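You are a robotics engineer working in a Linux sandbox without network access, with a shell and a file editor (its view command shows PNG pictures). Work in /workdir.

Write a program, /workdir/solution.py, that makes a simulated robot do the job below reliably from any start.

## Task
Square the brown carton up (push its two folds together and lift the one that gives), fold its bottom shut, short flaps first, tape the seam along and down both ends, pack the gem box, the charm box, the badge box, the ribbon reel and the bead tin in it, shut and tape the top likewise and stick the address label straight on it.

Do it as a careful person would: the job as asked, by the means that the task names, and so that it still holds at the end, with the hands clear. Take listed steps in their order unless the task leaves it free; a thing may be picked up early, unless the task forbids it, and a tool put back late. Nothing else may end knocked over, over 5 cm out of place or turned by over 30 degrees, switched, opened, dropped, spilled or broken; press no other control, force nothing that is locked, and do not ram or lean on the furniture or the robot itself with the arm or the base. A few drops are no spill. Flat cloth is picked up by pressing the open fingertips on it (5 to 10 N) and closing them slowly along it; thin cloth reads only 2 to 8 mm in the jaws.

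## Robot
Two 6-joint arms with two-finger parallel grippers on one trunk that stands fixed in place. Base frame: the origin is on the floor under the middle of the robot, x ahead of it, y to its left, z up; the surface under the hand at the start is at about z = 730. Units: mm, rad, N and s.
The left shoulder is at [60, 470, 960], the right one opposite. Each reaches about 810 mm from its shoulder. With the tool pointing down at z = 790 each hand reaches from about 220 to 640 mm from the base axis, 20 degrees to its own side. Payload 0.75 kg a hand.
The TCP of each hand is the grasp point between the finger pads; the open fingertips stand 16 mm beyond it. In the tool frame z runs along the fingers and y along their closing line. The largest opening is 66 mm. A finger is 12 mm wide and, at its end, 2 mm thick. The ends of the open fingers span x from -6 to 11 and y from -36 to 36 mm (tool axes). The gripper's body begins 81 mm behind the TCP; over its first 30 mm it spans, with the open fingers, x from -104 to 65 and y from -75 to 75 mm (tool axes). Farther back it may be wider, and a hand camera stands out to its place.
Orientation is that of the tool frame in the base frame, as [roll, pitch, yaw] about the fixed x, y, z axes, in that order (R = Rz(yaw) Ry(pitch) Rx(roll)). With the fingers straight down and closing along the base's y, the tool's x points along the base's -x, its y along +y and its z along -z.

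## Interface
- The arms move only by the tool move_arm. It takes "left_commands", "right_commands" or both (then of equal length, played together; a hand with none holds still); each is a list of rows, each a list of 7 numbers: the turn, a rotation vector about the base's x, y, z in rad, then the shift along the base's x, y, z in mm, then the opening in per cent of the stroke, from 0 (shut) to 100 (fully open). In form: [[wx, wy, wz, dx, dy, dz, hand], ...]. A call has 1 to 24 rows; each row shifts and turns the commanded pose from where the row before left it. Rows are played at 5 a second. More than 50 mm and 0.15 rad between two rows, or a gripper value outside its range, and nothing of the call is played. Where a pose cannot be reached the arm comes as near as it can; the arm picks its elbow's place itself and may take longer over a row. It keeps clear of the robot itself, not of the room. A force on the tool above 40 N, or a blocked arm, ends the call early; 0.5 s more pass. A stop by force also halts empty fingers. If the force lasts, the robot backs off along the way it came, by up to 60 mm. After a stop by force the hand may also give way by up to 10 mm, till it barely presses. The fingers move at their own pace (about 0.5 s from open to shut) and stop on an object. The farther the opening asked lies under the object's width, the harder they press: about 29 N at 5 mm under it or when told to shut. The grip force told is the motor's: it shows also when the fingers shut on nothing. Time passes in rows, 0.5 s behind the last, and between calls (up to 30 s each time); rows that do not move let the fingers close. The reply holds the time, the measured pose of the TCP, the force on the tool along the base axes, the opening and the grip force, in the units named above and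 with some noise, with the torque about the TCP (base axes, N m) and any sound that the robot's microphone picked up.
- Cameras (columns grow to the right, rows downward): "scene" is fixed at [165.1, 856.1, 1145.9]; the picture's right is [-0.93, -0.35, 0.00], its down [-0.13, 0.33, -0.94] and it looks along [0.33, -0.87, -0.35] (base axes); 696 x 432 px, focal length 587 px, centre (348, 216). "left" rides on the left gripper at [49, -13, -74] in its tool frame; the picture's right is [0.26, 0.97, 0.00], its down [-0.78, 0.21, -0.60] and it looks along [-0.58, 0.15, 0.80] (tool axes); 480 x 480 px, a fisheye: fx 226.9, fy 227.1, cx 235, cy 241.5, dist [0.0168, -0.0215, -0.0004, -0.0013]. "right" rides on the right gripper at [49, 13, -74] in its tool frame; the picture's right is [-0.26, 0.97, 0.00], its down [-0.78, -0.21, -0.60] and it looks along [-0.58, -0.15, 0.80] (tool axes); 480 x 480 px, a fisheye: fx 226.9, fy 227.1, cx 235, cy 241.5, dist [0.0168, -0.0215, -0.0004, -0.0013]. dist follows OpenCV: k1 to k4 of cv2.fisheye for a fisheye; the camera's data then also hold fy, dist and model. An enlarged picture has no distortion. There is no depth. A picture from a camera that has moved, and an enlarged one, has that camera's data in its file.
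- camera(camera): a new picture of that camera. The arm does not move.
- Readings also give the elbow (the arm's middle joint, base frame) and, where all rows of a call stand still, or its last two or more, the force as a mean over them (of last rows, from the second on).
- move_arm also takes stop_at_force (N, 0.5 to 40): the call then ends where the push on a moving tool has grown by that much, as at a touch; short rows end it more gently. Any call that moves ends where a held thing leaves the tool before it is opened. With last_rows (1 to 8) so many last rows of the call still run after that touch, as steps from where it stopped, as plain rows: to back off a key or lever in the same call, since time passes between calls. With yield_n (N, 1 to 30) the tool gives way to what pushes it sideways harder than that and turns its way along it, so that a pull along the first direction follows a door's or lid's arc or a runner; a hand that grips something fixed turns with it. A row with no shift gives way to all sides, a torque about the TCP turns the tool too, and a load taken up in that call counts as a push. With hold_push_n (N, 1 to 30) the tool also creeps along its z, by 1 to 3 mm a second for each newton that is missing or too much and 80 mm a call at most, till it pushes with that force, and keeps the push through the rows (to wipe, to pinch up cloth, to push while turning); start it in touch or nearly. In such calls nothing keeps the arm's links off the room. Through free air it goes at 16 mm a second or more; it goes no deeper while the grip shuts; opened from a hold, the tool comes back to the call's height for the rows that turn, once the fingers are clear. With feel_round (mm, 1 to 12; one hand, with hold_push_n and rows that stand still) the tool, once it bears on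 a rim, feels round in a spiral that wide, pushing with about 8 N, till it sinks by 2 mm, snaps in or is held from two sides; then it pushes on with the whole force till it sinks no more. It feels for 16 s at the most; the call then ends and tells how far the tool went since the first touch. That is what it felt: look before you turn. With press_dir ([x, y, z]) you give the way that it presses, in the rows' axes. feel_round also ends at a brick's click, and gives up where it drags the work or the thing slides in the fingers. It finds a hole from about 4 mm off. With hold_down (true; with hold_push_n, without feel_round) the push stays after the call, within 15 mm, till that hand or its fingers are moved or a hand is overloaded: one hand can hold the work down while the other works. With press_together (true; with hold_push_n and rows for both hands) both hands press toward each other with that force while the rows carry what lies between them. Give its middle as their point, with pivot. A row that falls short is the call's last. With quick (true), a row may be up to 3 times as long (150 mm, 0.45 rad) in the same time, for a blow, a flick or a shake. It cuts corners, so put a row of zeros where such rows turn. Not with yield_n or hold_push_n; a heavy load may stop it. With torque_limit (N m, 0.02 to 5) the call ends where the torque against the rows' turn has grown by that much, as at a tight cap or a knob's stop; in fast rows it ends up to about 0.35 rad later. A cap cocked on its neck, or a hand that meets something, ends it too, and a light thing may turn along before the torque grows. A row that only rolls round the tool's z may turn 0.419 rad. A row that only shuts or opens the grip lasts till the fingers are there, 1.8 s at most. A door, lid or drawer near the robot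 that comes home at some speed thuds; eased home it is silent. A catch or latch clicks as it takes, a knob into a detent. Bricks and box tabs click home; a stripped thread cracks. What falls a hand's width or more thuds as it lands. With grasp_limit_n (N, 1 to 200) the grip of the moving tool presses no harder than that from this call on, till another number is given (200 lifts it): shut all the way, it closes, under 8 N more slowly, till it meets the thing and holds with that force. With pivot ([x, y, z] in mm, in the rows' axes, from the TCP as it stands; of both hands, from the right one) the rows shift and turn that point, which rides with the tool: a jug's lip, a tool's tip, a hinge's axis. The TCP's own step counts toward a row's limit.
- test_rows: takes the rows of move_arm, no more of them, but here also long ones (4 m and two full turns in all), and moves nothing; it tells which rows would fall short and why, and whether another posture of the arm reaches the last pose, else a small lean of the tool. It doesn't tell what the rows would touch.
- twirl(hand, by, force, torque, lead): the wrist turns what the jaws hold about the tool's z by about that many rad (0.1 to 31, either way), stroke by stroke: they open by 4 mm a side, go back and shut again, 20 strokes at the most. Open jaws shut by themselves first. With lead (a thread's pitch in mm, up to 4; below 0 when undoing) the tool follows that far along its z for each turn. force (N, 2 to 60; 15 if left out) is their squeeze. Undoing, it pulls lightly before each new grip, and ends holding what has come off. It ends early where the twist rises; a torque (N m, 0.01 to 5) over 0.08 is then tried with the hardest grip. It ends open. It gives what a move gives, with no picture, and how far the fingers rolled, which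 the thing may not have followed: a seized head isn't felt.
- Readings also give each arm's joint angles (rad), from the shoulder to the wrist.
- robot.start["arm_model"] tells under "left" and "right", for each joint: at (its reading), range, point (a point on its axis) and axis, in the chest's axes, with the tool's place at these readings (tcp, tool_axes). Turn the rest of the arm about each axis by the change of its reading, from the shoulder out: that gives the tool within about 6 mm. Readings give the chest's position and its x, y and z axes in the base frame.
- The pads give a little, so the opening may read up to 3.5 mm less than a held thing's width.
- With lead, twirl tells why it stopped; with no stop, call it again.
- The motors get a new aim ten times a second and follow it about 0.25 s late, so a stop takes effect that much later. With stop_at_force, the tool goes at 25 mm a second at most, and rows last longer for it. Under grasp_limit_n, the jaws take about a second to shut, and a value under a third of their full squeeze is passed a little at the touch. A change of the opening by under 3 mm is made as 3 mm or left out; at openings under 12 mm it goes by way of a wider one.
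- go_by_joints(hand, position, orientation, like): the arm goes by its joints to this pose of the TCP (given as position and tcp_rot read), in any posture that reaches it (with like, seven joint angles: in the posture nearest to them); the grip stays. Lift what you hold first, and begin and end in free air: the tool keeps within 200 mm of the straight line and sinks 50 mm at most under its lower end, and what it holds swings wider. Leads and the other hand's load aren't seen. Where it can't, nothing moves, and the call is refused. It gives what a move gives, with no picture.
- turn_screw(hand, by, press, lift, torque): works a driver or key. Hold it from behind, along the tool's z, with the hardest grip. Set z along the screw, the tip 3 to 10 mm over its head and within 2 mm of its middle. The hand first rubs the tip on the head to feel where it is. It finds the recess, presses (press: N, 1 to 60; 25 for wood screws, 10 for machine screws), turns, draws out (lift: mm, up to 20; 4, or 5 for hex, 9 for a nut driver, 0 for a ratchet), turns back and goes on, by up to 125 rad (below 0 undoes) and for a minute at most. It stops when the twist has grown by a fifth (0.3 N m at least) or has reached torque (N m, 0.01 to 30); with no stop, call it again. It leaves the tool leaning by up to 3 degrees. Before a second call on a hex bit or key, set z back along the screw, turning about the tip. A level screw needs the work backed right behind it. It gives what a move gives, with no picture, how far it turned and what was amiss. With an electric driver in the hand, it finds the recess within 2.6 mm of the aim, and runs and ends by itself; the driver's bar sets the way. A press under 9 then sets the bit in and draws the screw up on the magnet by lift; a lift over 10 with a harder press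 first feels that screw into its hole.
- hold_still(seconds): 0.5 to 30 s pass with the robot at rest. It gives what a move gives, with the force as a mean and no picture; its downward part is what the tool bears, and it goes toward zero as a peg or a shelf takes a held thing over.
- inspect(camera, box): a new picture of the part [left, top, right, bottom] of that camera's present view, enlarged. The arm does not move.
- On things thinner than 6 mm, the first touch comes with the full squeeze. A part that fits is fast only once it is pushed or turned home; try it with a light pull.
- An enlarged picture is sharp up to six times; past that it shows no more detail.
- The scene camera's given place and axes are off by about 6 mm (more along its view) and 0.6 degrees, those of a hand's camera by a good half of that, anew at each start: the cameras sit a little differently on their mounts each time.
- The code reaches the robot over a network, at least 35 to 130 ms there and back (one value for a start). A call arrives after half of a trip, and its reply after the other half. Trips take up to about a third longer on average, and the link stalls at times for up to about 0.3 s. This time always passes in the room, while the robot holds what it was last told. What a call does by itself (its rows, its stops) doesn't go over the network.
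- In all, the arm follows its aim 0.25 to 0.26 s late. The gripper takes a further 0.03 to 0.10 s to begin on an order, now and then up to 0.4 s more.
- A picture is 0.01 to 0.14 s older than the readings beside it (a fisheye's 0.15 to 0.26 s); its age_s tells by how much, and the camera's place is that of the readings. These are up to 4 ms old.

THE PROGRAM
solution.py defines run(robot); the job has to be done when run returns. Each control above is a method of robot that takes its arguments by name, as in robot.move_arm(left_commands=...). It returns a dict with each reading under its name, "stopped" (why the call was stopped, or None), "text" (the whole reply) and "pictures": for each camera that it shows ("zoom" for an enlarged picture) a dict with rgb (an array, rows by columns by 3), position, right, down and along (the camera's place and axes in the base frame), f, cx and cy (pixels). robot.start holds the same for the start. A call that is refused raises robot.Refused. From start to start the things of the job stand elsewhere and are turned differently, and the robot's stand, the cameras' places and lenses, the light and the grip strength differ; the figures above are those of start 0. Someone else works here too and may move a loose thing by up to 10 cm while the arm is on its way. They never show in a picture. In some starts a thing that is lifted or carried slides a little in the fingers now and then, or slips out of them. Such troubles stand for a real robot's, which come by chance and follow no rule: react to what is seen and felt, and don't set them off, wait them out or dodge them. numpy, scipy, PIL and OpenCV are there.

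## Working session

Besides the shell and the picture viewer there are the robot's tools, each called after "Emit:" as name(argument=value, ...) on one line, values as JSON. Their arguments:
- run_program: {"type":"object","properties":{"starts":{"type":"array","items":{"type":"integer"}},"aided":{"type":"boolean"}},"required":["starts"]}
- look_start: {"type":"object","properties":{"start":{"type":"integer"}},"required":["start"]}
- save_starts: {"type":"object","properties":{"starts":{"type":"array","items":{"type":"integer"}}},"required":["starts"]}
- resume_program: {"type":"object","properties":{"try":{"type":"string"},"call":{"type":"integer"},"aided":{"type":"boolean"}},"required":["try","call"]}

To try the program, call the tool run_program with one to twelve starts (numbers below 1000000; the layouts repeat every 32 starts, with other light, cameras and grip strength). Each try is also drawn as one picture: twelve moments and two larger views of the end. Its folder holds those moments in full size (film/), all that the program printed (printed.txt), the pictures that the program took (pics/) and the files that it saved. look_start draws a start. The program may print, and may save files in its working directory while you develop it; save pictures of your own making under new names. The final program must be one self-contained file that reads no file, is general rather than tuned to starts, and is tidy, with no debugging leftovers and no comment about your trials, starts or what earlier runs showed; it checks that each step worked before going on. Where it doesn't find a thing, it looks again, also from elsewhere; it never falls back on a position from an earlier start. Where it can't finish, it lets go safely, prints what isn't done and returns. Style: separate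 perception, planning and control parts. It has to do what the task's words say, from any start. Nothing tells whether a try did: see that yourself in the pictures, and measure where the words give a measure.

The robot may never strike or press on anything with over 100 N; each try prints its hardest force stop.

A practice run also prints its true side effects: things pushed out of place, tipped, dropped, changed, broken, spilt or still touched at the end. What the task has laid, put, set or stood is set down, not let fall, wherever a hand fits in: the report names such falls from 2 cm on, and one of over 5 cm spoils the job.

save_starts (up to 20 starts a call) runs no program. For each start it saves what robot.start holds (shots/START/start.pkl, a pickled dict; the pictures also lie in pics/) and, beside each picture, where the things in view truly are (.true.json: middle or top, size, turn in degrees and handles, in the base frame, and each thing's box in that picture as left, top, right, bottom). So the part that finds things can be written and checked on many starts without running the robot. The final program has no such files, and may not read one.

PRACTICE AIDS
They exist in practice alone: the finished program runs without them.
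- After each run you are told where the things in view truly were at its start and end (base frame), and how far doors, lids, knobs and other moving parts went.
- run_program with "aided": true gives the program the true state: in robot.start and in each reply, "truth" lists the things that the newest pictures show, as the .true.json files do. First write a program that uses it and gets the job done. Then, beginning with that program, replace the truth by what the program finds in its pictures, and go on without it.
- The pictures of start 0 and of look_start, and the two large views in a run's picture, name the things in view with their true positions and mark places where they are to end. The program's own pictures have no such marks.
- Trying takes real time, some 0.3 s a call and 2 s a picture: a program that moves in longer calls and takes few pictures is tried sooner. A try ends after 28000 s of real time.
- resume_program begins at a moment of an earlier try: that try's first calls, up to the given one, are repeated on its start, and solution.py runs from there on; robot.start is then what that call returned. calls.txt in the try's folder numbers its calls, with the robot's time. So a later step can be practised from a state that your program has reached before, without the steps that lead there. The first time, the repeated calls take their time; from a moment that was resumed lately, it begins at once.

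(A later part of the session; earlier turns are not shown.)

```bash
cd /workdir/dev; cat kin.py cam.py
```

```text
import math
import time

import cv2
import numpy as np
from scipy import ndimage
from scipy.optimize import least_squares
from scipy.spatial.transform import Rotation, Slerp

# ---------------------------------------------------------------- geometry
TABLE = 730.0
UP = np.array([0.0, 0.0, 1.0])
SIDE = {'left': 1.0, 'right': -1.0}


def vec(*a):
    return np.array(a, float)


def unit(a):
    a = np.asarray(a, float)
    return a / max(np.linalg.norm(a), 1e-12)


def rot(axis, deg):
    return Rotation.from_rotvec(unit(axis) * math.radians(deg)).as_matrix()


def sn(deg):
    return math.sin(math.radians(deg))


def cs(deg):
    return math.cos(math.radians(deg))


def rx(deg):
    return np.array([[1, 0, 0], [0, cs(deg), -sn(deg)], [0, sn(deg), cs(deg)]])


def ry(deg):
    return np.array([[cs(deg), 0, sn(deg)], [0, 1, 0], [-sn(deg), 0, cs(deg)]])


def rz(deg):
    return np.array([[cs(deg), -sn(deg), 0], [sn(deg), cs(deg), 0], [0, 0, 1]])


def rotvec(R):
    return Rotation.from_matrix(R).as_rotvec()


def pose(R=None, p=(0, 0, 0)):
    T = np.eye(4)
    if R is not None:
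        T[:3, :3] = R
    T[:3, 3] = p
    return T


def shift(x, y=None, z=None):
    return pose(None, x if y is None else (x, y, z))


def inv(T):
    return pose(T[:3, :3].T, -T[:3, :3].T @ T[:3, 3])


def apply(T, pts):
    return np.asarray(pts, float) @ T[:3, :3].T + T[:3, 3]


def frame(z, y):
    """Tool axes with the fingers along z and the closing line as near y as may be."""
    z = unit(z)
    x = unit(np.cross(y, z))
    return np.column_stack([x, np.cross(z, x), z])


def tip_at(R, point, part=(1.5, 0, 16)):
    """The tool pose with the axes R that has a part of the tool at a point."""
    return pose(R, np.asarray(point, float) - R @ np.asarray(part, float))


def blend(A, B, s):
    R = Rotation.from_rotvec(s * rotvec(B[:3, :3] @ A[:3, :3].T)).as_matrix() @ A[:3, :3]
    return pose(R, A[:3, 3] + s * (B[:3, 3] - A[:3, 3]))


def gap(A, B):
    """Distance in mm and angle in rad between two poses."""
    return np.linalg.norm(A[:3, 3] - B[:3, 3]), np.linalg.norm(rotvec(A[:3, :3] @ B[:3, :3].T))


def wrap(deg, period=360.0):
    return (deg + period / 2) % period - period / 2


def heading(v):
    return math.degrees(math.atan2(v[1], v[0]))


DOWN = frame((0, 0, -1), (0, 1, 0))

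# ---------------------------------------------------------------- arm model
UPPER, FORE, HAND_LEN, BEND = 305.9, 300.0, 200.0, 0.1974
LOW = vec(-3.05, -1.81, 0.035, -3.05, -1.83, -3.05)
HIGH = vec(3.05, 1.22, 3.10, 3.05, 2.19, 3.05)


def shoulder(side):
    return vec(60.0, 470.0 * SIDE[side], 960.0)


def chain(side, q):
    """Tool pose, and the points and axes of the six joints."""
    s = -SIDE[side]
    d = math.degrees
    R1 = rz(d(s * q[0]))
    R2 = R1 @ ry(d(q[1]))
    R3 = R2 @ ry(d(q[2]))
    R4 = R3 @ rz(d(s * q[3]))
    R5 = R4 @ ry(d(q[4]))
    R6 = R5 @ rz(d(s * q[5]))
    top = shoulder(side)
    elbow = top + R2 @ vec(math.sin(BEND), 0, math.cos(BEND)) * UPPER
    wrist = elbow + R3[:, 2] * FORE
    points = np.array([top, top, elbow, wrist, wrist, wrist])
    axes = np.array([s * UP, R1[:, 1], R1[:, 1], s * R3[:, 2], R4[:, 1], s * R5[:, 2]])
    return pose(R6, wrist + R6[:, 2] * HAND_LEN), points, axes


def postures(side, T):
    """The two sets of joint angles (elbow up, wrist either way) that give a tool pose."""
    s = -SIDE[side]
    w = T[:3, 3] - T[:3, 2] * HAND_LEN - shoulder(side)
    reach = np.linalg.norm(w)
    if not 120 < reach < UPPER + FORE - 0.5:
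        return []
    inner = math.acos((UPPER ** 2 + reach ** 2 - FORE ** 2) / (2 * UPPER * reach))
    knee = math.pi - math.acos((UPPER ** 2 + FORE ** 2 - reach ** 2) / (2 * UPPER * FORE))
    turn = math.atan2(w[1], w[0])
    q1 = math.atan2(math.hypot(w[0], w[1]), w[2]) - inner - BEND
    q2 = knee + BEND
    M = (rz(math.degrees(turn)) @ ry(math.degrees(q1 + q2))).T @ T[:3, :3]
    options = []
    for sign in (1, -1):
        a = math.atan2(sign * M[1, 2], sign * M[0, 2])
        c = math.atan2(sign * M[2, 1], -sign * M[2, 0])
        options.append(vec(s * turn, q1, q2, s * a, sign * math.acos(np.clip(M[2, 2], -1, 1)), s * c))
    return options


def joints_for(side, T, near):
    """The posture for a tool pose that lies nearest to `near`; None out of reach."""
    options = [near + np.angle(np.exp(1j * (q - near))) for q in postures(side, T)]
    return min(options, key=lambda q: np.abs(q - near).sum()) if options else None


def between(poses, step=35.0, turn=0.11):
    """The path through some poses in small steps, without the first pose."""
    out = []
    for A, B in zip(poses, poses[1:]):
        d, a = gap(A, B)
        n = max(1, math.ceil(max(d / step, a / turn)))
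        out += [blend(A, B, (i + 1) / n) for i in range(n)]
    return out


def room(q):
    """How far in rad a posture is from the joints' ends, a straight elbow and a straight wrist."""
    return min((q - LOW).min(), (HIGH - q).min(), q[2] - 0.35, abs(q[4]) - 0.1)


def follow(side, poses, q):
    """Postures along a path from the posture q on, and the least room on the way."""
    out, least = [], room(q)
    for T in poses:
        nxt = joints_for(side, T, q)
        if nxt is None:
            return None, -9.0
        least = min(least, room(nxt), 1.0 - np.abs(nxt - q).max())
        q = nxt
        out.append(q)
    return out, least


def best_posture(side, poses, near=None):
    """The posture to begin a path in, and the least room on the way."""
    found = [(follow(side, between(poses), q)[1], q) for q in postures(side, poses[0])]
    if not found:
        return None, -9.0
    away = (lambda q: 0.0) if near is None else (lambda q: 0.01 * np.abs(q - near).sum())
    least, q = max(found, key=lambda f: min(f[0], 0.2) - away(f[1]))
    return q, least

# ---------------------------------------------------------------- cameras
class View:
    """A picture with its camera: projects points and casts rays."""

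    def __init__(self, pic, T=None):
        self.pic = pic
        self.rgb = np.ascontiguousarray(pic['rgb'])
        self.h, self.w = self.rgb.shape[:2]
        self.f = vec(pic['f'], pic.get('fy', pic['f']))
        self.c = vec(pic['cx'], pic['cy'])
        self.dist = np.asarray(pic['dist'], float) if pic.get('model') == 'fisheye' else None
        if T is None:
            u, _, vt = np.linalg.svd(np.column_stack([pic['right'], pic['down'], pic['along']]))
            T = pose(u @ vt, pic['position'])
        self.T = T

    def moved(self, T):
        return View(self.pic, T)

    @property
    def eye(self):
        return self.T[:3, 3]

    def _bent(self, t):
        k, t2 = self.dist, t * t
        return t * (1 + t2 * (k[0] + t2 * (k[1] + t2 * (k[2] + t2 * k[3]))))

    def pixel_of(self, p):
        """Pixels of points given in the camera's own axes."""
        if self.dist is None:
            return p[..., :2] / np.maximum(p[..., 2:], 1e-3) * self.f + self.c - 0.5
        r = np.maximum(np.hypot(p[..., 0], p[..., 1]), 1e-9)
        t = np.minimum(np.arctan2(r, p[..., 2]), 1.45)
        return p[..., :2] * (self._bent(t) / r)[..., None] * self.f + self.c - 0.5

    def project(self, pts):
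        return self.pixel_of((np.asarray(pts, float) - self.eye) @ self.T[:3, :3])

    def own_rays(self, px):
        m = (np.asarray(px, float) + 0.5 - self.c) / self.f
        if self.dist is None:
            d = np.concatenate([m, np.ones_like(m[..., :1])], -1)
            return d / np.linalg.norm(d, axis=-1, keepdims=True)
        r = np.maximum(np.linalg.norm(m, axis=-1), 1e-9)
        grid = np.linspace(0, 1.45, 300)
        t = np.interp(r, self._bent(grid), grid)
        return np.concatenate([m * (np.sin(t) / r)[..., None], np.cos(t)[..., None]], -1)

    def rays(self, px):
        return self.own_rays(px) @ self.T[:3, :3].T

    def on_plane(self, px, point, normal=UP):
        d = self.rays(px)
        point = vec(0, 0, point) if np.isscalar(point) else point
        return self.eye + d * (((point - self.eye) @ normal) / (d @ normal))[..., None]
```

```bash
cd /workdir/dev; cat ctl0.py log.py
```

```text
class Rig:
    def __init__(self, robot):
        self.robot = robot
        self.r = robot.start
        self.off = {s: np.zeros(6) for s in SIDE}
        self.mount = {s: np.eye(4) for s in SIDE}
        self.cmd = {s: self.read(s) for s in SIDE}
        self.qc = {s: self.q(s) for s in SIDE}
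        self.aim = {s: self.q(s) for s in SIDE}
        self.bias = {s: np.zeros(6) for s in SIDE}
        self.push = {s: np.zeros(3) for s in SIDE}
        self.way = {s: np.zeros(6) for s in SIDE}
        self.grip = {s: min(100.0, self.r[s + '_width'] / 0.66) for s in SIDE}
        self.synced = set(); self.slip = {s: np.zeros(3) for s in SIDE}
        self.play_ = vec(4, 12, 6, 2.5, 2.5, 4.5) * 1e-3

    def read(self, s):
        return pose(Rotation.from_euler('xyz', self.r[s + '_tcp_rot']).as_matrix(), self.r[s + '_position'])

    def q(self, s):
        told = np.delete(self.r[s + '_joint angles'], 2)
        q = joints_for(s, self.read(s), told)
        return told if q is None or np.abs(q - told).max() > 0.03 else q

    def at(self, s):
        return shift(self.slip[s]) @ chain(s, self.q(s) + self.off[s])[0]

    def goal(self, s):
        return shift(self.slip[s]) @ chain(s, self.aim[s] + self.off[s])[0]

    def width(self, s):
        return self.r[s + '_width']

    def force(self, s):
        return np.array(self.r[s + '_force'])

    def send(self, Q, **opts):
        """Q: side -> list of commanded joint angles, one for each row"""
        P = {s: [self.cmd[s]] for s in Q}
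        for k in range(len(next(iter(Q.values())))):
            ends = {s: chain(s, Q[s][k])[0] for s in Q}
            n = max(1, math.ceil(max(max(d / 49, a / 0.145) for d, a in (gap(P[s][-1], ends[s]) for s in Q))))
            for s in Q:
                A = P[s][-1]
                P[s] += [blend(A, ends[s], (i + 1) / n) for i in range(n)]
        total = len(next(iter(P.values()))) - 1
        for a in range(0, total, 24):
            part = {s: P[s][a:a + 25] for s in Q}
            args = {s + '_commands': [[*map(float, rotvec(B[:3, :3] @ A[:3, :3].T)), *map(float, B[:3, 3] - A[:3, 3]), float(self.grip[s])]
                                      for A, B in zip(p, p[1:])] for s, p in part.items()}
            self.r = r = self.robot.move_arm(**args, **opts)
            if r['stopped'] or 'out of reach' in r['text']:
                print('STOP', r['stopped'], [l for l in r['text'].split('\n') if 'reach' in l])
                for s in SIDE:
                    if 'measured one' in r['text']:
                        self.cmd[s] = self.read(s)
                    elif s in Q:
                        c = [blend(A, B, t) for A, B in zip(part[s], part[s][1:]) for t in np.linspace(0, 1, 21)]
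                        self.cmd[s] = min(c, key=lambda T: np.dot(gap(T, self.read(s)), (1, 30)))
                    else: continue
                    self.qc[s] = joints_for(s, self.cmd[s], self.q(s)); self.aim[s] = self.q(s)
                    self.way[s][:] = 0; self.push[s] = np.zeros(3)
                return False
            for s in Q: self.cmd[s] = part[s][-1]
        for s in Q: self.qc[s] = Q[s][-1]
        return True

    def move(self, left=None, right=None, grip=None, step=35.0, turn=0.11, push=None, **opts):
        self.grip.update(grip or {})
        paths = {s: p if isinstance(p, list) else [p] for s, p in (('left', left), ('right', right)) if p is not None}
        dense = {s: [self.goal(s)] for s in paths}
        for k in range(len(next(iter(paths.values())))):
            n = max(max(d / step, a / turn) for d, a in (gap(dense[s][-1], paths[s][k]) for s in paths))
            n = max(1, math.ceil(n))
            for s in paths:
                A = dense[s][-1]
                dense[s] += [blend(A, paths[s][k], (i + 1) / n) for i in range(n)]
        Q = {}
        for s in paths:
            q = self.aim[s]; Q[s] = []
            f0 = self.push[s]; f1 = np.array((push or {}).get(s, (0, 0, 0)), float); self.push[s] = f1
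            for i, T in enumerate(dense[s][1:]):
                f = f0 + (f1 - f0) * (i + 1) / (len(dense[s]) - 1)
                nq = joints_for(s, shift(-self.slip[s]) @ T, q + self.off[s])
                if nq is None: raise RuntimeError('out of reach %s %s' % (s, T[:3, 3]))
                nq = nq - self.off[s]
                if (nq < LOW).any() or (nq > HIGH).any() or np.abs(nq - q).max() > 1.0: print('LIMIT', s, np.round(q, 2), np.round(nq, 2))
                self.way[s] = np.clip(self.way[s] + (nq - q) / 0.002, -1, 1)
                q = nq
                Q[s].append(q + self.bias[s] + self.way[s] * self.play_ + self.lean(s, q, f))
            self.aim[s] = q
        return self.send(Q, **opts)

    def settle(self, *sides, tol=1.0, tries=3):
        for _ in range(tries):
            Q = {}
            for s in sides:
                d, a = gap(self.at(s), self.goal(s))
                if d > tol or a > 0.012 * tol:
                    e = self.aim[s] - self.q(s)
                    self.bias[s] = self.qc[s] - self.q(s) - self.way[s] * self.play_ - self.lean(s, self.aim[s], self.push[s])
                    self.way[s] = np.where(np.abs(e) > 0.001, np.sign(e), self.way[s])
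                    Q[s] = [self.aim[s] + self.bias[s] + self.way[s] * self.play_ + self.lean(s, self.aim[s], self.push[s])] * 2
            if not Q: break
            self.send(Q)

    def hand(self, **grip):
        self.grip.update(grip)
        self.send({s: [self.qc[s]] * 3 for s in grip})

    def sync(self, s):
        q = self.q(s)
        C = shift(0, 0, 15) @ self.read(s)
        self.r = self.robot.go_by_joints(hand=s, position=[*map(float, C[:3, 3])], orientation=[*map(float, Rotation.from_matrix(C[:3, :3]).as_euler('xyz'))], like=[*map(float, np.insert(q, 2, 0))])
        self.cmd[s] = C; self.qc[s] = joints_for(s, C, q); self.aim[s] = self.q(s); self.synced.add(s)

    def jump(self, s, q):
        c = q + self.lean(s, q, np.zeros(3)); C = chain(s, c)[0]
        self.r = self.robot.go_by_joints(hand=s, position=[*map(float, C[:3, 3])], orientation=[*map(float, Rotation.from_matrix(C[:3, :3]).as_euler('xyz'))], like=[*map(float, np.insert(c, 2, 0))])
        self.cmd[s] = C; self.qc[s] = c; self.aim[s] = q; self.way[s][:] = 0

    def swing(self, s, b):
        a = self.aim[s]
        fine = [chain(s, a + (b - a) * t)[0] for t in np.linspace(0, 1, 11)]
        n = max(1, math.ceil(max(np.abs(b - a).max() / 0.2, *(10 * max(d / 44, w / 0.135) for d, w in map(gap, fine, fine[1:])))))
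        self.way[s] = np.clip(self.way[s] + (b - a) / 0.002, -1, 1); self.aim[s] = b
        self.send({s: [k + self.way[s] * self.play_ + self.lean(s, k, np.zeros(3)) for k in np.linspace(a, b, n + 1)[1:]]})

    def fly(self, s, T, then=()):
        if s not in self.synced: self.sync(s)
        q0 = self.aim[s]
        q, least = best_posture(s, [shift(-self.slip[s]) @ A for A in (T, *then)], q0 + self.off[s])
        if least < 0.05: print('TIGHT', s, least, q)
        q = q - self.off[s]
        self.bias[s] = np.zeros(6); self.push[s] = np.zeros(3)
        if q0[4] * q[4] < 0:
            a, b = (q0 + q) / 2, (q0 + q) / 2
            a[4], b[4] = 0.3 * np.sign(q0[4]), 0.3 * np.sign(q[4])
            self.swing(s, a); self.jump(s, b)
        self.swing(s, q)
        if np.abs(self.q(s) - q).max() > 0.3: raise RuntimeError('other posture %s %s' % (q, self.q(s)))
        return self.r

    def lean(self, s, q, f):
        T, pts, ax = chain(s, q)
        tau = np.einsum('ij,ij->i', ax, np.cross((T[:3, 3] - pts) / 1000, f))
        w = (pts[3] - pts[1]) / 1000; e = (pts[3] - pts[2]) / 1000; h = (T[:3, 3] - pts[3]) / 1000
        u = np.cross(ax[1], UP)
        sag = vec(0, -0.040 * (w + 0.3 * h) @ u, -0.030 * (e + 0.3 * h) @ u, 0, 0, 0)
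        return tau / vec(60, 300, 250, 40, 50, 10) + sag

    def rows(self, s, poses):
        P = [self.goal(s)] + poses
        return [[*map(float, rotvec(B[:3, :3] @ A[:3, :3].T)), *map(float, B[:3, 3] - A[:3, 3]), float(self.grip[s])] for A, B in zip(P, P[1:])]

    def adopt(self, s, push=(0, 0, 0)):
        """Take the measured pose as the aim, where the commanded pose is not known."""
        self.aim[s] = self.q(s); self.push[s] = np.array(push, float); self.way[s] = np.zeros(6)
        self.qc[s] = self.aim[s] + self.bias[s] + self.lean(s, self.aim[s], self.push[s]); self.cmd[s] = chain(s, self.qc[s])[0]

    def raw(self, left=None, right=None, **opts):
        args = {s + '_commands': [[*map(float, (r if len(r) == 6 else (0, 0, 0, *r))), float(self.grip[s])] for r in R] for s, R in (('left', left), ('right', right)) if R is not None}
        self.r = self.robot.move_arm(**args, **opts)
        extra = [l for l in self.r['text'].split('\n') if not l.startswith(('left_', 'right_', 't:', 'chest')) and 'joints allow' not in l]
        if extra: print('   >', extra)
        return self.r

import pickle as _pk
class _Log:
    """Development only: records every call."""
    def __init__(self, robot):
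        self._r = robot; self.Refused = robot.Refused; self.start = robot.start; self.n = 0
        self._f = open('log.pkl', 'wb'); self._put('start', {}, robot.start); self.last = robot.start
    def _put(self, name, kw, r):
        d = {k: v for k, v in r.items() if k != 'pictures'}
        d['pictures'] = {c: {k: v for k, v in p.items() if k != 'rgb'} for c, p in r.get('pictures', {}).items()}
        _pk.dump((self.n, name, kw, d), self._f); self._f.flush()
    def __getattr__(self, name):
        f = getattr(self._r, name)
        def g(**kw):
            r = f(**kw); self.n += 1; self._put(name, kw, r); self.last = r
            for l in r['text'].split('\n'):
                if any(w in l for w in ('sound', 'heard', 'microphone')): print('   [%d]' % self.n, l)
            return r
        return g

np.set_printoptions(precision=1, suppress=True, linewidth=200)
_OFF = {0: ([-0.8,-0.5,0.1,1.1,0.5,0.7],[-0.1,0.1,-0.5,1.2,-1.2,-3.1]), 1: ([-1.5, 0.2, 0.3, 5.5, -0.8, 1.8], [0.5, 1.3, -0.6, -3.0, 1.2, 0.1])}
def _keep(g, name, extra=None):
    d = {k: v for k, v in g.__dict__.items() if k not in ('robot', 'r')}
    _pk.dump((d, extra, g.robot.n), open('state_%s.pkl' % name, 'wb')); print('KEPT', name, 'after own call', g.robot.n, 't', g.r['t'])
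def _load(g, run, name):
    d, extra, n = _pk.load(open('/workdir/runs/%s/state_%s.pkl' % (run, name), 'rb')); d.pop('slip',0); g.__dict__.update(d); return extra
def _truth(g, cam='scene', show=True, only=('carton',)):
    r = g.robot.camera(camera=cam)
    T = {t['name']: t for t in r.get('truth', [])}
    if show:
        out = []
        for n, t in T.items():
            if not any(o in n for o in only) or 'inside' in n: continue
            if 'now' in t: out.append('%s=%.0f' % (''.join(w[0] for w in n.split()[2:]).upper(), t['now']))
            else: out.append('%s %s yaw %s tilt %s;' % (n, np.array(t.get('centre', t.get('top'))), t.get('yaw'), t.get('tilt')))
        print('  truth[%d]:' % g.robot.n, ' '.join(out))
    return T
def _st(g, tag, *sides):
    for s in sides or SIDE:
        print('%s[%d] %s' % (tag, g.robot.n, s[0]), g.at(s)[:3, 3], 'err', g.at(s)[:3, 3] - g.goal(s)[:3, 3], '%.1fdeg' % math.degrees(gap(g.at(s), g.goal(s))[1]), 'F', g.force(s), 'w', g.width(s))
def _zoom(g, centre, radius, cam='scene'):
    p = g.robot.start['pictures'].get('scene') if cam == 'scene' else None
    if p is None and cam == 'scene':
        if not hasattr(g.robot, 'scene_'): pass
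        p = g.robot.__dict__.get('scene_') or g.robot.camera(camera='scene')['pictures']['scene']; g.robot.__dict__['scene_'] = p
    v = View(p); c = v.project(np.array(centre, float)); h = radius * v.f[0] / np.linalg.norm(v.eye - centre); w = h * 696 / 432
    box = [max(0, int(c[0] - w)), max(0, int(c[1] - h)), min(696, int(c[0] + w)), min(432, int(c[1] + h))]
    return g.robot.inspect(camera='scene', box=box)
def _start(robot, n=1):
    g = Rig(_Log(robot))
    for s, o in zip(SIDE, _OFF[n]): g.off[s] = np.radians(o)
    g.slip={'left':vec(4,0,4),'right':vec(0,0,5.7)} if n==1 else g.slip
    return g
def _wall(T):
    for n in ('left wall','right wall'):
        if 'brown carton '+n in T: return T['brown carton '+n]['now']
    return 180-T['brown carton back wall']['now']
def tipat(R,tip,local=(0,0,16)): return pose(R,np.array(tip)-R@np.array(local))
sn=lambda a: math.sin(math.radians(a)); cs=lambda a: math.cos(math.radians(a))

def _carton(T):
    """carton frame: x=v (forward), y=-u (left), origin front wall centre on the table"""
    c=T['brown carton']; return pose(rz(c['yaw']+90),(*c['centre'][:2],730))
def _K(T):
    """body frame of the tube from the truth of its walls: x toward the top end, y left, z from the front wall to the back wall"""
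    c=lambda n: np.array(T['brown carton'+n]['centre']) if 'brown carton'+n in T else None
    ax=None
    for n,sg in (('left wall',-1),('back wall',-1),('right wall',-1)):
        if 'brown carton '+n in T: ax=sg*np.array(T['brown carton '+n]['axis'])
    return ax,c(''),c(' back wall'),c(' left wall'),c(' right wall')
def _all(g):
    T={}
    for cam in ('scene','left','right'): T.update(_truth(g,cam,show=False))
    print('  all[%d]:'%g.robot.n,' '.join('%s=%.0f'%(''.join(w[0] for w in n.split()[2:]).upper(),t['now']) for n,t in sorted(T.items()) if 'now' in t),*[np.round(a,2) if a is not None else None for a in _K(T)])
    return T
def _txt(g): 
    e=[l for l in g.r['text'].split('\n') if not l.startswith(('left_','right_','t:','chest','heard')) and 'joints allow' not in l]
    if e: print('    >',e)
```

```bash
cd /workdir/dev; for f in gun0.py act2.py flip0.py e9.py e14.py e15.py e18.py e19.py; do echo "### $f"; cat $f; done
```

```text
### gun0.py

def gunpose(S,s,z,th):
    a=vec(-sn(th),0,-cs(th)); b=vec(-cs(th),0,sn(th)); R=np.column_stack([a,b,np.cross(a,b)])
    return S@pose(R,(s,0,z))@shift(-141.5,50.5,0)
TAKE=pose(frame((sn(40),0,-cs(40)),(0,-1,0)),(-48,-17.5,-7))
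HOLD=pose(frame((sn(50),0,-cs(50)),(0,-1,0)),(-48,-17.5,-9))
def _gun(g,cam='scene'):
    T=_truth(g,cam,show=False); t=T.get('red tape gun'); G=g.at('right')@inv(HOLD)
    print('   gun',t and (np.array(t['centre'])-G[:3,3],np.array(t['handles'][0])-apply(G,(-93.7,-17.8,0)),t['tilt']),'| carton',T.get('brown carton',{}).get('centre'),T.get('brown carton',{}).get('yaw'),[n for n in T if 'tape' in n and 'gun' not in n])
    return T
def takegun(g,G):
    g.fly('right',shift(-20,0,100)@G@TAKE,then=[G@TAKE,shift(0,0,150)@G@TAKE])
    g.move(right=[G@shift(-15,0,50)@TAKE,G@shift(-15,0,4)@TAKE,G@TAKE],grip={'right':70},step=15); g.settle('right')
    g.hand(right=0)
    g.move(right=shift(0,0,200)@G@TAKE,step=15,push={'right':(0,0,5)})
### act2.py

def tumble(K0,K1,ext,clear=15,n=13):
    corners=np.array([(x,y,z) for x in ext for y in (-114,114) for z in (-78.5,78.5)])
    path=[]
    for t in np.linspace(0,1,n):
        K=blend(K0,K1,t); K[2,3]+=730-apply(K,corners)[:,2].min()+clear; path.append(K)
    return [K0]+path+[K1]
def flapgrip(al,sg,y=40): return pose(frame((cs(al),-sn(al),0),(0,0,sg)),(-103,y,76.5))
def _S(T,sign=1):
    """standing frame: x along the seam toward the left end, z up, origin on the table"""
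    c=T['brown carton']; yaw=c['yaw']; p=np.array(c['centre'])
    t=vec(cs(yaw),sn(yaw),0); t*=np.sign(t@vec(-0.6,0.8,0)); h=vec(t[1],-t[0],0)
    return pose(rz(heading(t)),(*(p+sign*h*76.5)[:2],730))
def _fl(g,tag,cams=('scene',)):
    T={}
    for cam in cams: T.update(_truth(g,cam,show=False))
    c=T.get('brown carton',{})
    print(tag,'[%d]'%g.robot.n,c.get('centre'),c.get('yaw'),c.get('tilt'),' '.join('%s=%.0f'%(''.join(w[0] for w in n.split()[2:]).upper(),t['now']) for n,t in sorted(T.items()) if 'now' in t))
    return T
RL=frame((-sn(45),0,-cs(45)),(0,-1,0))
def longpose(S,side,b,r=55,out=0,up=0,top=167,x=15):
    s=-SIDE[side]; R=frame((0,-sn(35),-cs(35)),(1,0,0)) if s>0 else RL
    return S@tipat(R,(x if s>0 else x-20*cs(b),s*(76.5+out-r*sn(b)+3.5*cs(b)),top+up+r*cs(b)+3.5*sn(b)),(1.5,0,16))
def shortpose(S,side,inward,up,top=163):
    s=SIDE[side]; R=frame((0,s*sn(20),-cs(20)),(-s,0,0))
    return S@tipat(R,(s*(111.75-inward),s*26,top+up),(1.5,0,16))
def _mid(T):
    a,b=(np.array(T['brown carton '+n]['centre']) for n in ('left wall','right wall'))
    return pose(rz(heading(a-b)),(*((a+b)/2)[:2],730))
def clampgrip(side,out=0,al=40,y=40,z=10):
    s=SIDE[side]; d=vec(0,0.707,0.707); n=vec(s,0,0)
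    zt=-(n*cs(al)+d*sn(al)); xt=n*sn(al)-d*cs(al)
    return tipat(np.column_stack([xt,np.cross(zt,xt),zt]),(s*(113.5+out),y,z),(-4,0,16))
def own(s,t=30,hd=None):
    """fingers down, leaning from the arm's own side"""
    hd=-SIDE[s]*65 if hd is None else hd
    return rz(hd)@frame((sn(t),0,-cs(t)),(0,1,0))
def drag(g,S0,S1,spots={'left':(70,-20),'right':(-70,20)},f=6):
    P=lambda S,s,h: tipat(own(s),apply(S,(*spots[s],h)),(-4,0,16))
    for s in SIDE: g.fly(s,P(S0,s,60))
    g.move(*[P(S0,s,15) for s in SIDE],grip={'left':0,'right':0}); g.move(*[P(S0,s,0) for s in SIDE],step=6)
    F={s:(0,0,-f) for s in SIDE}
    g.move(*[P(S0,s,-1) for s in SIDE],push=F)
    g.move(*[[P(blend(S0,S1,t),s,-1) for t in np.linspace(0,1,9)[1:]] for s in SIDE],push=F,step=10)
    g.move(*[P(S1,s,0) for s in SIDE]); g.move(*[P(S1,s,60) for s in SIDE])
### flip0.py

def vee(s,sg,tau,h,out=0,phi=35,roll=1):
    """hand on a vertical edge; carton frame: origin on the table under its middle, x along the seam to the left"""
    k=SIDE[s]; d=-k*vec(cs(phi),sg*sn(phi),0)
    M=k*vec(113.5-33*sn(phi),sg*(78.25-33*cs(phi)),0)+vec(0,0,h)-out*d
    x=UP*roll; R=np.column_stack([x,np.cross(d,x),d]); c=7 if tau*roll>0 else -4
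    T=tipat(R,M,(1.5,0,16))
    return T@shift(c,0,16)@pose(ry(-tau*roll))@shift(-c,0,-16)
AX=28.4
def flip_path(c0,psi0,c1,psi1,sg,turn,h0=98,n=13,clear=18):
    """carton poses; psi is the heading of the clamp's axis"""
    F=pose(rz(sg*AX),(0,0,h0)); corners=np.array([(x,y,z) for x in (-114,114) for y in (-79,79) for z in (0,170.5)])
    out=[]
    for t in np.linspace(0,1,n):
        K=pose(rz(psi0+(psi1-psi0)*t)@rx(180*turn*t),(*(np.array(c0)*(1-t)+np.array(c1)*t),0))@inv(F)
        K[2,3]+=730-apply(K,corners)[:,2].min(); out.append(K)
    return out
### e9.py
def run(robot):
    g=_start(robot)
    C=_carton(_truth(g))
    PL=lambda C,z: C@tipat(frame((0,-sn(30),-cs(30)),(-1,0,0)),(0,60,z),(-4,0,16))
    PR=lambda C,z: C@tipat(frame((0,sn(30),-cs(30)),(1,0,0)),(0,-170,z),(-4,0,16))
    g.fly('left',PL(C,130)); g.fly('right',PR(C,130))
    g.move(PL(C,30),PR(C,30),grip={'left':0,'right':0})
    g.move(PL(C,5),PR(C,8),step=8); print([apply(g.at(s),(-4,0,16)) for s in SIDE])
    for D in (pose(rz(10),(485,40,730)),pose(rz(0),(485,30,730))):
        g.move(PL(D,5),PR(D,8),step=12,turn=0.05); _st(g,'drag'); C=_carton(_truth(g))
    g.move(PL(D,120),PR(D,60)); C=_carton(_truth(g))
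    L=lambda x,z,t=43: C@tipat(frame((sn(t),0,-cs(t)),(1,0,0)),(x,-10,z),(1.5,0,16))
    R=lambda y,z,t=25: C@tipat(frame((0,sn(t),-cs(t)),(1,0,0)),(-60,y,z),(7,0,16))
    g.fly('left',L(-125,100)); g.move([R(-275,60)] and None,[R(-275,60),R(-275,20)],grip={'right':60})
    g.move(L(-125,20),R(-275,6)); g.move(L(-116.5,15)); g.settle('left','right')
    g.move(L(-116.5,2),step=5); print('dz',apply(g.at('left'),(1.5,0,16))[2]-730)
    g.move(L(-116.5,-2),push={'left':(0,0,-12)}); _st(g,'ledge','left'); print('dz',apply(g.at('left'),(1.5,0,16))[2]-730)
    def arc(a):
        d=np.interp(a,(2,40,75,100),(2,4,4,8)); lead=np.interp(a,(30,70,100),(9,4,0))
        return (-114-(150-d)*cs(a)+lead,2+(150-d)*sn(a),np.interp(a,(90,130),(25,40)))
    g.move(right=R(*arc(2)),step=4)
    g.move(right=[R(*arc(a)) for a in np.linspace(2,132,34)[1:]]); _st(g,'arc'); T=_truth(g)
    if _wall(T)<100: return
    for hold in (0.5,5,20):
        g.robot.hold_still(seconds=hold); print('bent',_wall(_truth(g,show=False)))
        g.move(right=[R(*arc(b)) for b in np.linspace(132,58,12)],step=15); w=_wall(_truth(g,show=False)); print('rest',w)
        if w>87: break
        g.move(right=[R(*arc(b)) for b in np.linspace(58,132,12)],step=15)
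    else: g.move(right=[R(*arc(b)) for b in np.linspace(132,58,12)],step=15)
    g.move(L(-135,70),shift(0,-60,60)@g.goal('right'))
    _zoom(g,(460,0,780),200); _truth(g)
    _keep(g,'squared')
### e14.py
def run(robot):
    g=_start(robot); _load(g,'029_start1','squared'); g.slip['right']=vec(0,6,5.7)
    T=_truth(g); K0=_carton(T)@shift(0,0,78.5)
    H=flapgrip(25,1)
    g.move(right=shift(-30,-130,80)@g.goal('right'))
    g.move(shift(-25,0,50)@g.goal('left'))
    g.move([K0@H@shift(0,0,-50)],grip={'left':60}); g.move(K0@H,step=15); g.hand(left=0); _st(g,'grip','left')
    P=tumble(K0,pose(rz(55)@ry(90),(430,-60,851)),(-121,121))
    g.move([K@H for K in P[1:-1]],step=20); _fl(g,'air'); _zoom(g,(440,-30,860),200)
    g.move(shift(0,0,-3)@P[-1]@H,step=6); _fl(g,'down'); g.hand(left=60); g.move(shift(0,0,90)@g.goal('left'))
    T=_fl(g,'stood',('left','scene')); _zoom(g,(440,-30,860),200); print(_S(T))
    _keep(g,'stood')
### e15.py
def run(robot):
    g=_start(robot); _load(g,'038_start1','stood'); g.slip['right']=vec(0,6,5.7)
    S=pose(rz(146),(434,-57.5,730))
    def F(side,b,r=55,out=0,up=0):
        s=SIDE[side]; R=frame((0,-sn(20),-cs(20)),(1,0,0)) if s<0 else frame((-sn(15),sn(15),-cs(20)),(-1,0,0))
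        return S@tipat(R,(s*(112+out-r*sn(b)+3.5*cs(b)),-20 if s<0 else 15,163+up+r*cs(b)+3.5*sn(b)),(1.5,0,16))
    both=lambda *a,**k:[F(s,*a,**k) for s in SIDE]
    path=lambda bs,**k:[[F(s,b,**k) for b in bs] for s in SIDE]
    g.move(shift(0,0,10)@g.goal('left'),grip={'left':0})
    for s in SIDE: g.fly(s,F(s,0,out=25,up=70),then=[F(s,0,out=25),F(s,90),F(s,130)])
    g.move(*both(0,out=25),grip={'left':0,'right':0}); _fl(g,'pre')
    last=0
    for b in (20,50,90,125):
        g.move(*path(np.linspace(last,b,6)),step=8,push={s:S[:3,:3]@vec(-SIDE[s]*cs(b),0,-sn(b))*4 for s in SIDE}); last=b; _st(g,'b%d'%b); _fl(g,'  at'); _zoom(g,(434,-57,900),130)
    g.robot.hold_still(seconds=3)
    g.move(*path(np.linspace(125,30,8)),step=15); _fl(g,'rest'); g.robot.hold_still(seconds=5); _fl(g,'rest'); _zoom(g,(434,-57,900),130)
    _keep(g,'short')
### e18.py
def run(robot):
    g=_start(robot); _load(g,'042_start1','short'); g.slip['right']=vec(0,6,5.7)
    S=pose(rz(143),(425,-61.5,730))
    up=lambda z: g.move(*[shift(0,0,z)@g.goal(s) for s in SIDE])
    up(50)
    for w in (26,21,17):
        if w:
            g.move(*[shortpose(S,s,15,90) for s in SIDE],grip={'left':100,'right':100})
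            g.move(*[shortpose(S,s,15,-30) for s in SIDE],step=15,push={s:(0,0,-2) for s in SIDE}); _fl(g,'down')
            g.move(*[shortpose(S,s,w/2-2,-30) for s in SIDE],grip={s:w/0.66 for s in SIDE},step=4,push={s:(0,0,-2) for s in SIDE}); g.hand(left=w/0.66,right=w/0.66); _fl(g,'pinch %d'%w); _st(g,'  ')
            g.move(*[shortpose(S,s,15,-30) for s in SIDE],grip={'left':100,'right':100},step=4)
            g.move(*[shortpose(S,s,15,100) for s in SIDE]); S=_mid(_fl(g,'   rest'))
        g.move(*[longpose(S,s,0,out=25,up=70) for s in SIDE],grip={'left':0,'right':100})
        g.move(*[longpose(S,s,0,out=15) for s in SIDE])
        g.move(*[[longpose(S,s,b) for b in (0,15,30,45)] for s in SIDE],step=8,push={s:S[:3,:3]@vec(0,SIDE[s]*0.9,-0.4)*5 for s in SIDE}); _st(g,'long'); T=_fl(g,'  long'); _zoom(g,(434,-57,880),150)
        if T['brown carton back bottom flap']['now']>32: break
        g.move(*[longpose(S,s,0,out=15) for s in SIDE],step=15); g.move(*[longpose(S,s,0,out=25,up=70) for s in SIDE]); S=_mid(_fl(g,'   rest'))
    else: return
    _keep(g,'half',S)
    g.move(*[[longpose(S,s,b) for b in (60,75,90)] for s in SIDE],step=8,push={s:(0,0,-5) for s in SIDE}); _st(g,'shut'); _fl(g,'  long')
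    H=lambda z: S@tipat(RL,(55,0,170.5+z),(1.5,0,16))
    g.move(longpose(S,'left',90,up=10),push={'left':(0,0,-3)}); g.move(H(10),grip={'left':75},push={'left':(0,0,-3)},step=5); g.move(H(-1),push={'left':(0,0,-10)},step=5); _st(g,'hold'); _fl(g,'  at')
    g.move(right=S@shift(0,40,100)@inv(S)@g.goal('right')); _st(g,'hold','left'); S=_mid(_fl(g,'  at')); _zoom(g,(434,-57,880),150)
    _keep(g,'long',S)
### e19.py
def run(robot):
    g=_start(robot); g.slip['right']=vec(0,6,5.7)
    S=_mid(_fl(g,'start')); W=lambda *f: S[:3,:3]@vec(*f)
    for s in SIDE: g.sync(s)
    A=lambda y,z,x=80: S@tipat(RL,(x,y,167+z),(1.5,0,16))
    RR=frame((0,-sn(35),-cs(35)),(1,0,0))
    def N(b,r=60,out=0,up=0): return S@tipat(RR,(45,76.5+out-r*sn(b)+3.5*cs(b),167+up+r*cs(b)+3.5*sn(b)),(1.5,0,16))
    g.move(A(-65,90,150),N(0,out=25,up=60),grip={'left':68,'right':100})
    g.move(A(-65,10),N(0,out=15)); g.move(A(-56,1),N(0)); _st(g,'set'); _fl(g,'  at'); last=0
    for b in (20,45,70,90):
        f=6
        g.move([A(-56,1)]*4,[N(a,r=np.interp(a,(0,90),(62,50))) for a in np.linspace(last,b,5)[1:]],step=8,push={'right':W(0,-cs(b)*f,-sn(b)*f),'left':W(0,cs(b)*f,0)}); last=b; _st(g,'b%d'%b); _fl(g,'  at')
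    g.move(right=N(90,r=50,up=-1),push={'right':(0,0,-14)}); _st(g,'pin','right'); _zoom(g,(434,-57,880),150)
    def F(b,r=55,out=0,up=0): return S@tipat(RL,(45,-(76.5+out-r*sn(b)+3.5*cs(b)),167+up+r*cs(b)+3.5*sn(b)),(1.5,0,16))
    g.move(A(-65,50,150)); g.move([A(-110,55,150),F(0,out=25)],grip={'left':0}); _fl(g,'  at'); last=0
    for b in (20,45,70,90):
        g.move([F(a) for a in np.linspace(last,b,5)[1:]],[N(90,r=50,up=-1)]*4,step=8,push={'left':W(0,cs(b)*5,-sn(b)*5),'right':W(0,-cs(b)*3,-14)}); last=b; _st(g,'b%d'%b); _fl(g,'  at')
    _zoom(g,(434,-57,880),150)
    H=lambda z: S@tipat(RL,(55,0,170.5+z),(1.5,0,16))
    g.move(right=S@shift(-70,0,0)@inv(S)@N(90,r=50,up=3),push={'right':(0,0,-4)},step=10)
    g.move(F(90,up=10),push={'left':(0,0,-3)}); g.move(H(10),grip={'left':75},push={'left':(0,0,-3)},step=5); g.move(H(-1),push={'left':(0,0,-10)},step=5); _st(g,'hold'); _fl(g,'  at')
    g.move(right=S@shift(0,40,100)@inv(S)@g.goal('right')); _st(g,'hold','left'); S=_mid(_fl(g,'  at')); _zoom(g,(434,-57,880),150)
    _keep(g,'long',S)
```

```bash
cd /workdir/dev; for f in e20.py e25.py e26.py e36.py e37.py e38.py t15.py; do echo "### $f"; cat $f; done
```

```text
### e20.py
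def run(robot):
    g=_start(robot); g.slip['right']=vec(0,6,5.7)
    g.grip['left']=75; g.adopt('left',(0,0,-10)); g.synced.add('left'); g.sync('right')
    G=pose(rz(2),(499,-281,759))
    T=_fl(g,'start'); S=pose(rz(143),(435,-74,900.5))
    takegun(g,G); _gun(g); _keep(g,'gun',S)
    P=lambda s,z,th: gunpose(S,s,z,th)@HOLD
    g.move(right=shift(0,-60,60)@g.goal('right'))
    for A in (P(-200,60,0),P(-160,-45,0)):
        print(best_posture('right',[A],g.aim['right']))
    g.fly('right',P(-190,40,0),then=[P(-126,-50,0),P(-126,12,0),P(0,12,30),P(126,12,55),P(126,-50,55)])
    _gun(g); _zoom(g,apply(S,(-130,0,30)),150)
    g.move(right=P(-150,-45,0),step=15); g.settle('right'); _gun(g);  _zoom(g,apply(S,(-130,0,0)),100)
    g.robot.inspect(camera='right',box=[80,80,400,400])
    _keep(g,'ready',S)
### e25.py
def run(robot):
    g=_start(robot); S=_load(g,'046_start1','ready'); g.slip['right']=vec(-2,6,4.5)
    W=lambda *f: S[:3,:3]@vec(*f)
    P=lambda s,z,th: gunpose(S,s,z,th)@HOLD
    def z(tag,s=-100):
        _txt(g); print(tag,'roller',apply(inv(S)@g.at('right')@inv(HOLD),(141.5,-50.5,0)))
    g.move(left=g.goal('left'),push={'left':(0,0,-15)})
    g.move(right=P(-140,-56,0),step=5)
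    g.move(right=P(-124,-52,0),step=5,push={'right':W(6.5,0,0)}); z('wall')
    for h in range(-47,0,5):
        g.move(right=P(-124,h,0),step=5,push={'right':W(6.5,0,3)}); z('h%d'%h)
    _gun(g)
    g.move(right=[P(-113.5-12*cs(a),12*sn(a),a/9) for a in (15,30,45,60,75,90)],step=4,push={'right':W(0,0,-4)}); z('edge')
    for s in (-100,-90,-80,-70,-60,-50):
        g.move(right=P(s,12,15),step=5,push={'right':W(0,0,-4)}); z('s%d'%s)
    g.move(left=g.goal('left')); g.move(left=shift(0,0,30)@g.goal('left'),step=10); g.move(left=shift(0,150,30)@g.goal('left')); _gun(g)
    g.move(right=P(60,12,30),step=6,push={'right':W(0,0,-4)}); z('60')
    for s in (70,80,90,100):
        g.move(right=P(s,12,35),step=5,push={'right':W(0,0,-4)}); z('s%d'%s)
    _gun(g)
    H=lambda z: tipat(frame((0,-sn(45),-cs(45)),(-1,0,0)),apply(S,(-10,-50,z)),(-4,0,16))
    g.move(left=[shift(0,40,0)@H(50),H(20)],grip={'left':0}); g.move(left=H(-1),push={'left':(0,0,-15)},step=5); _st(g,'hold','left'); _gun(g); _zoom(g,apply(S,(50,0,0)),160)
    _keep(g,'end',S)
    g.move(right=[P(111.75+12*sn(a),12*cs(a),35+a/4.5) for a in (0,15,30,45,60,75,90)],step=4,push={'right':W(-6,0,2)}); z('edge')
    for h in range(-5,-56,-5):
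        g.move(right=P(123.75,h,55),step=5,push={'right':W(-6,0,3)}); z('h%d'%h)
    _gun(g); _zoom(g,apply(S,(100,0,0)),130)
    g.move(right=[P(135,-50,50),P(150,-20,45),P(150,70,30)],step=10,push={'right':W(0,0,3)}); z('cut'); _gun(g); _zoom(g,apply(S,(100,0,0)),130)
    g.move(left=g.goal('left')); g.move(left=shift(0,0,30)@g.goal('left'),step=10); g.move(left=shift(-50,250,0)@g.goal('left')); _zoom(g,apply(S,(50,0,-20)),130)
    _keep(g,'taped',S)
### e26.py
def run(robot):
    g=_start(robot); S=_load(g,'051_start1','end')
    W=lambda *f: S[:3,:3]@vec(*f)
    P=lambda s,z,th: gunpose(S,s,z,th)@HOLD
    def z(tag,s=-100):
        _txt(g); print(tag,'roller',apply(inv(S)@g.at('right')@inv(HOLD),(141.5,-50.5,0)))
    g.move(right=[P(112,12,42),P(122,10,48),P(128,2,52),P(128,-10,55)],step=4,push={'right':W(0,0,2)}); z('edge')
    g.move(right=P(123.75,-12,55),step=2,push={'right':W(-5.5,0,3)}); z('press'); _gun(g)
    for h in range(-17,-56,-5):
        g.move(right=P(123.75,h,55),step=5,push={'right':W(-5.5,0,3)}); z('h%d'%h)
    _gun(g)
    g.move(right=P(135,-50,50),step=5,push={'right':W(0,0,3)})
    g.move(right=[P(150,-20,45),P(150,70,30)],step=10,push={'right':W(0,0,3)}); z('cut'); _gun(g)
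    g.move(left=g.goal('left')); g.move(left=shift(0,0,30)@g.goal('left'),step=10); g.move(left=shift(-50,250,0)@g.goal('left'))
    g.move(right=shift(60,-200,0)@g.goal('right'))
    G=pose(rz(2),(499,-281,759))
    g.fly('right',shift(0,0,200)@G@TAKE); g.move(right=shift(0,0,2)@G@TAKE,step=15); g.hand(right=70); g.move(right=shift(-20,0,100)@G@TAKE); _gun(g)
    g.fly('right',pose(frame((0.1,1,-0.6),(1,0,0)),(590,-250,900))); g.robot.inspect(camera='right',box=[60,100,260,300])
    g.fly('left',pose(frame((0.6,-0.8,-1.2),(1,0.7,0)),(290,130,900))); g.robot.inspect(camera='left',box=[100,60,380,340]); _zoom(g,apply(S,(50,0,-20)),130)
    _keep(g,'taped',S)
### e36.py
def run(robot):
    g=_start(robot); _load(g,'054_start1','touch')
    B0=pose(rz(143),(433,-70,851))
    g.move(*[B0@clampgrip(s,30,y=25,z=0) for s in SIDE]); g.move(*[B0@clampgrip(s,30,y=25,z=170) for s in SIDE])
    N=13; ts=np.linspace(0,1,N); P=flip_path((433,-70),114.6,(440,0),95,-1,1,n=N); F=pose(rz(-AX),(0,0,98))
    H=lambda s,K,t,out=0,up=0: shift(0,0,up)@K@vee(s,-1,35*cs(180*t),98,out)
    def z(tag,K,pic=False):
        T=_truth(g,show=False); c=T['brown carton']
        print(tag,g.robot.n,c['centre'],c['yaw'],c['tilt'],'want',apply(K,(0,76.5,121)),_wall(T),*[g.at(s)[:3,3]-g.goal(s)[:3,3] for s in SIDE],*[g.force(s) for s in SIDE])
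        if pic: _zoom(g,(435,-40,880),200)
    for s in SIDE: g.fly(s,H(s,P[0],0,45,130),then=[H(s,K,t) for K,t in zip(P,ts)])
    g.move(*[H(s,P[0],0,45) for s in SIDE],grip={'left':100,'right':100}); g.move(*[H(s,P[0],0,10) for s in SIDE]); g.move(*[H(s,P[0],0) for s in SIDE],step=5); z('touch',P[0])
    push=lambda K,f=8: {s:-SIDE[s]*f*(K@F)[:3,0] for s in SIDE}
    g.move(*[[H(s,P[0],0)]*3 for s in SIDE],push=push(P[0])); z('clamp',P[0],True); _keep(g,'clamp')
    g.move(*[H(s,P[0],0,up=20) for s in SIDE],push=push(P[0]),step=5); z('up',shift(0,0,20)@P[0])
    for i in range(1,N,3):
        g.move(*[[H(s,P[k],ts[k],up=20) for k in range(i,i+3)] for s in SIDE],push=push(P[i+2]),step=15,turn=0.08); z('turn',shift(0,0,20)@P[i+2],True)
    g.move(*[H(s,P[-1],1,up=-2) for s in SIDE],push=push(P[-1]),step=5); z('down',P[-1])
    g.move(*[[H(s,P[-1],1,up=-2)]*3 for s in SIDE]); g.move(*[H(s,P[-1],1,45,10) for s in SIDE],step=10); g.move(*[H(s,P[-1],1,60,150) for s in SIDE]); z('free',P[-1],True)
    _keep(g,'flipped')
### e37.py
def run(robot):
    g=_start(robot); S=_load(g,'064_start1','mid')
    L=pose(rz(0),(515,-440,805))
    def z(tag,pic=True,cam='scene'):
        T=_truth(g,show=False); t=T.get('address label'); _txt(g)
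        print(tag,g.robot.n,t and {k:v for k,v in t.items() if k in('centre','yaw','tilt','size','foot_top_z')},apply(g.at('right'),(0,0,16)),g.force('right'),g.width('right'))
        if pic: _zoom(g,apply(g.at('right'),(0,0,30)),90)
    g.move(shift(-60,200,40)@g.goal('left'))
    G=lambda x,t=20,h=0: L@tipat(frame((cs(t),0,-sn(t)),(0,0,1)),(x,0,h),(1.5,0,16))
    g.move(right=shift(-30,-100,60)@g.goal('right'))
    g.fly('right',G(-110,30,80),then=[G(-40)])
    g.move(right=G(-75),grip={'right':45}); g.settle('right'); z('near'); g.robot.camera(camera='right'); g.robot.inspect(camera='right',box=[130,100,370,340])
    g.move(right=G(-40),step=8); g.settle('right'); z('around')
    g.hand(right=0); z('shut'); _keep(g,'pinched')
    for d in (10,30,60,100):
        g.move(right=G(-40-d,20,d*0.2),step=5); z('pull %d'%d)
    g.move(right=G(-140,20,100),step=10); z('up'); g.robot.inspect(camera='right',box=[130,100,370,340]); _keep(g,'held')
### e38.py
def run(robot):
    g=_start(robot); _load(g,'067_start1','pinched'); S=pose(rz(103),(439,-16,899))
    L=pose(rz(0),(515,-440,805))
    def z(tag,pic=True,cam='scene'):
        T=_truth(g,show=False); t=T.get('address label'); _txt(g)
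        print(tag,g.robot.n,t and (apply(inv(S),t['centre']),t['yaw'],t['tilt'],t['foot_top_z']),apply(inv(S)@g.at('right'),(0,0,16)),g.force('right'),g.width('right'),T.get('brown carton',{}).get('centre'))
        if pic: _zoom(g,apply(g.at('right'),(0,0,40)),90)
    G=lambda x,t=20,h=0: L@tipat(frame((cs(t),0,-sn(t)),(0,0,1)),(x,0,h),(1.5,0,16))
    g.move(right=G(-45,20,30),step=5); z('lift'); g.move(right=G(-45,30,150),step=15); z('up')
    P=lambda x,h,t=30: S@tipat(frame((cs(t),0,-sn(t)),(0,0,1)),(x,35,h),(1.5,0,16))
    g.move(right=[tipat(rz(60)@G(0,30)[:3,:3],(440,-250,1000),(1.5,0,16)),P(-40,100)]); z('over'); _keep(g,'over')
    for h in (60,40,20,8):
        g.move(right=P(-40,h),step=5); z('h%d'%h)
    H=lambda x,h: tipat(own('left'),apply(S,(x,35,h)),(-4,0,16))
    g.fly('left',H(35,60)); g.move(H(35,0),grip={'left':0},step=8); g.move(H(35,-1),push={'left':(0,0,-6)}); z('press')
    g.hand(right=40); z('open'); g.move(right=P(-70,12),step=4); z('out'); g.move(right=P(-100,80)); z('away')
    g.move(H(-45,-1),push={'left':(0,0,-5)},step=8); z('wipe'); g.move(H(-45,0)); g.move(H(-45,60)); z('done')
### t15.py
exec(open('util.py').read())
exec(open('gun0.py').read())
H=HOLD
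print('heading   ',*['%-16d'%h for h in (165,150,135,120,105,90,75,60)])
for xc,yc in ((400,-70),(400,0),(400,70),(440,-70),(440,0),(440,70),(480,-70),(480,0),(480,70)):
    for top in (899,825):
      out=[]
      for h in (165,150,135,120,105,90,75,60):
        S=pose(rz(h),(xc,yc,top))
        P=[gunpose(S,*p)@H for p in ((-150,-50,0),(-126,12,10),(-50,12,15),(100,12,35),(126,12,50),(126,-50,55),(150,70,30))]
        q,l=best_posture('right',P); why=''
        if l>-9:
            Q=np.array(follow('right',between(P),q)[0]); m=np.c_[Q-LOW,HIGH-Q,Q[:,2]-0.35,abs(Q[:,4])-0.1].min(0); why=['lo%d'%i for i in range(6)]+['hi%d'%i for i in range(6)]+['elb','sng']; why=why[m.argmin()]
        out.append('%5.2f %-4s%5s '%(l,why,'' if q is None or l<-8 else '%+.1f'%q[4]))
      print(xc,'%3d'%yc,top,*out)
```

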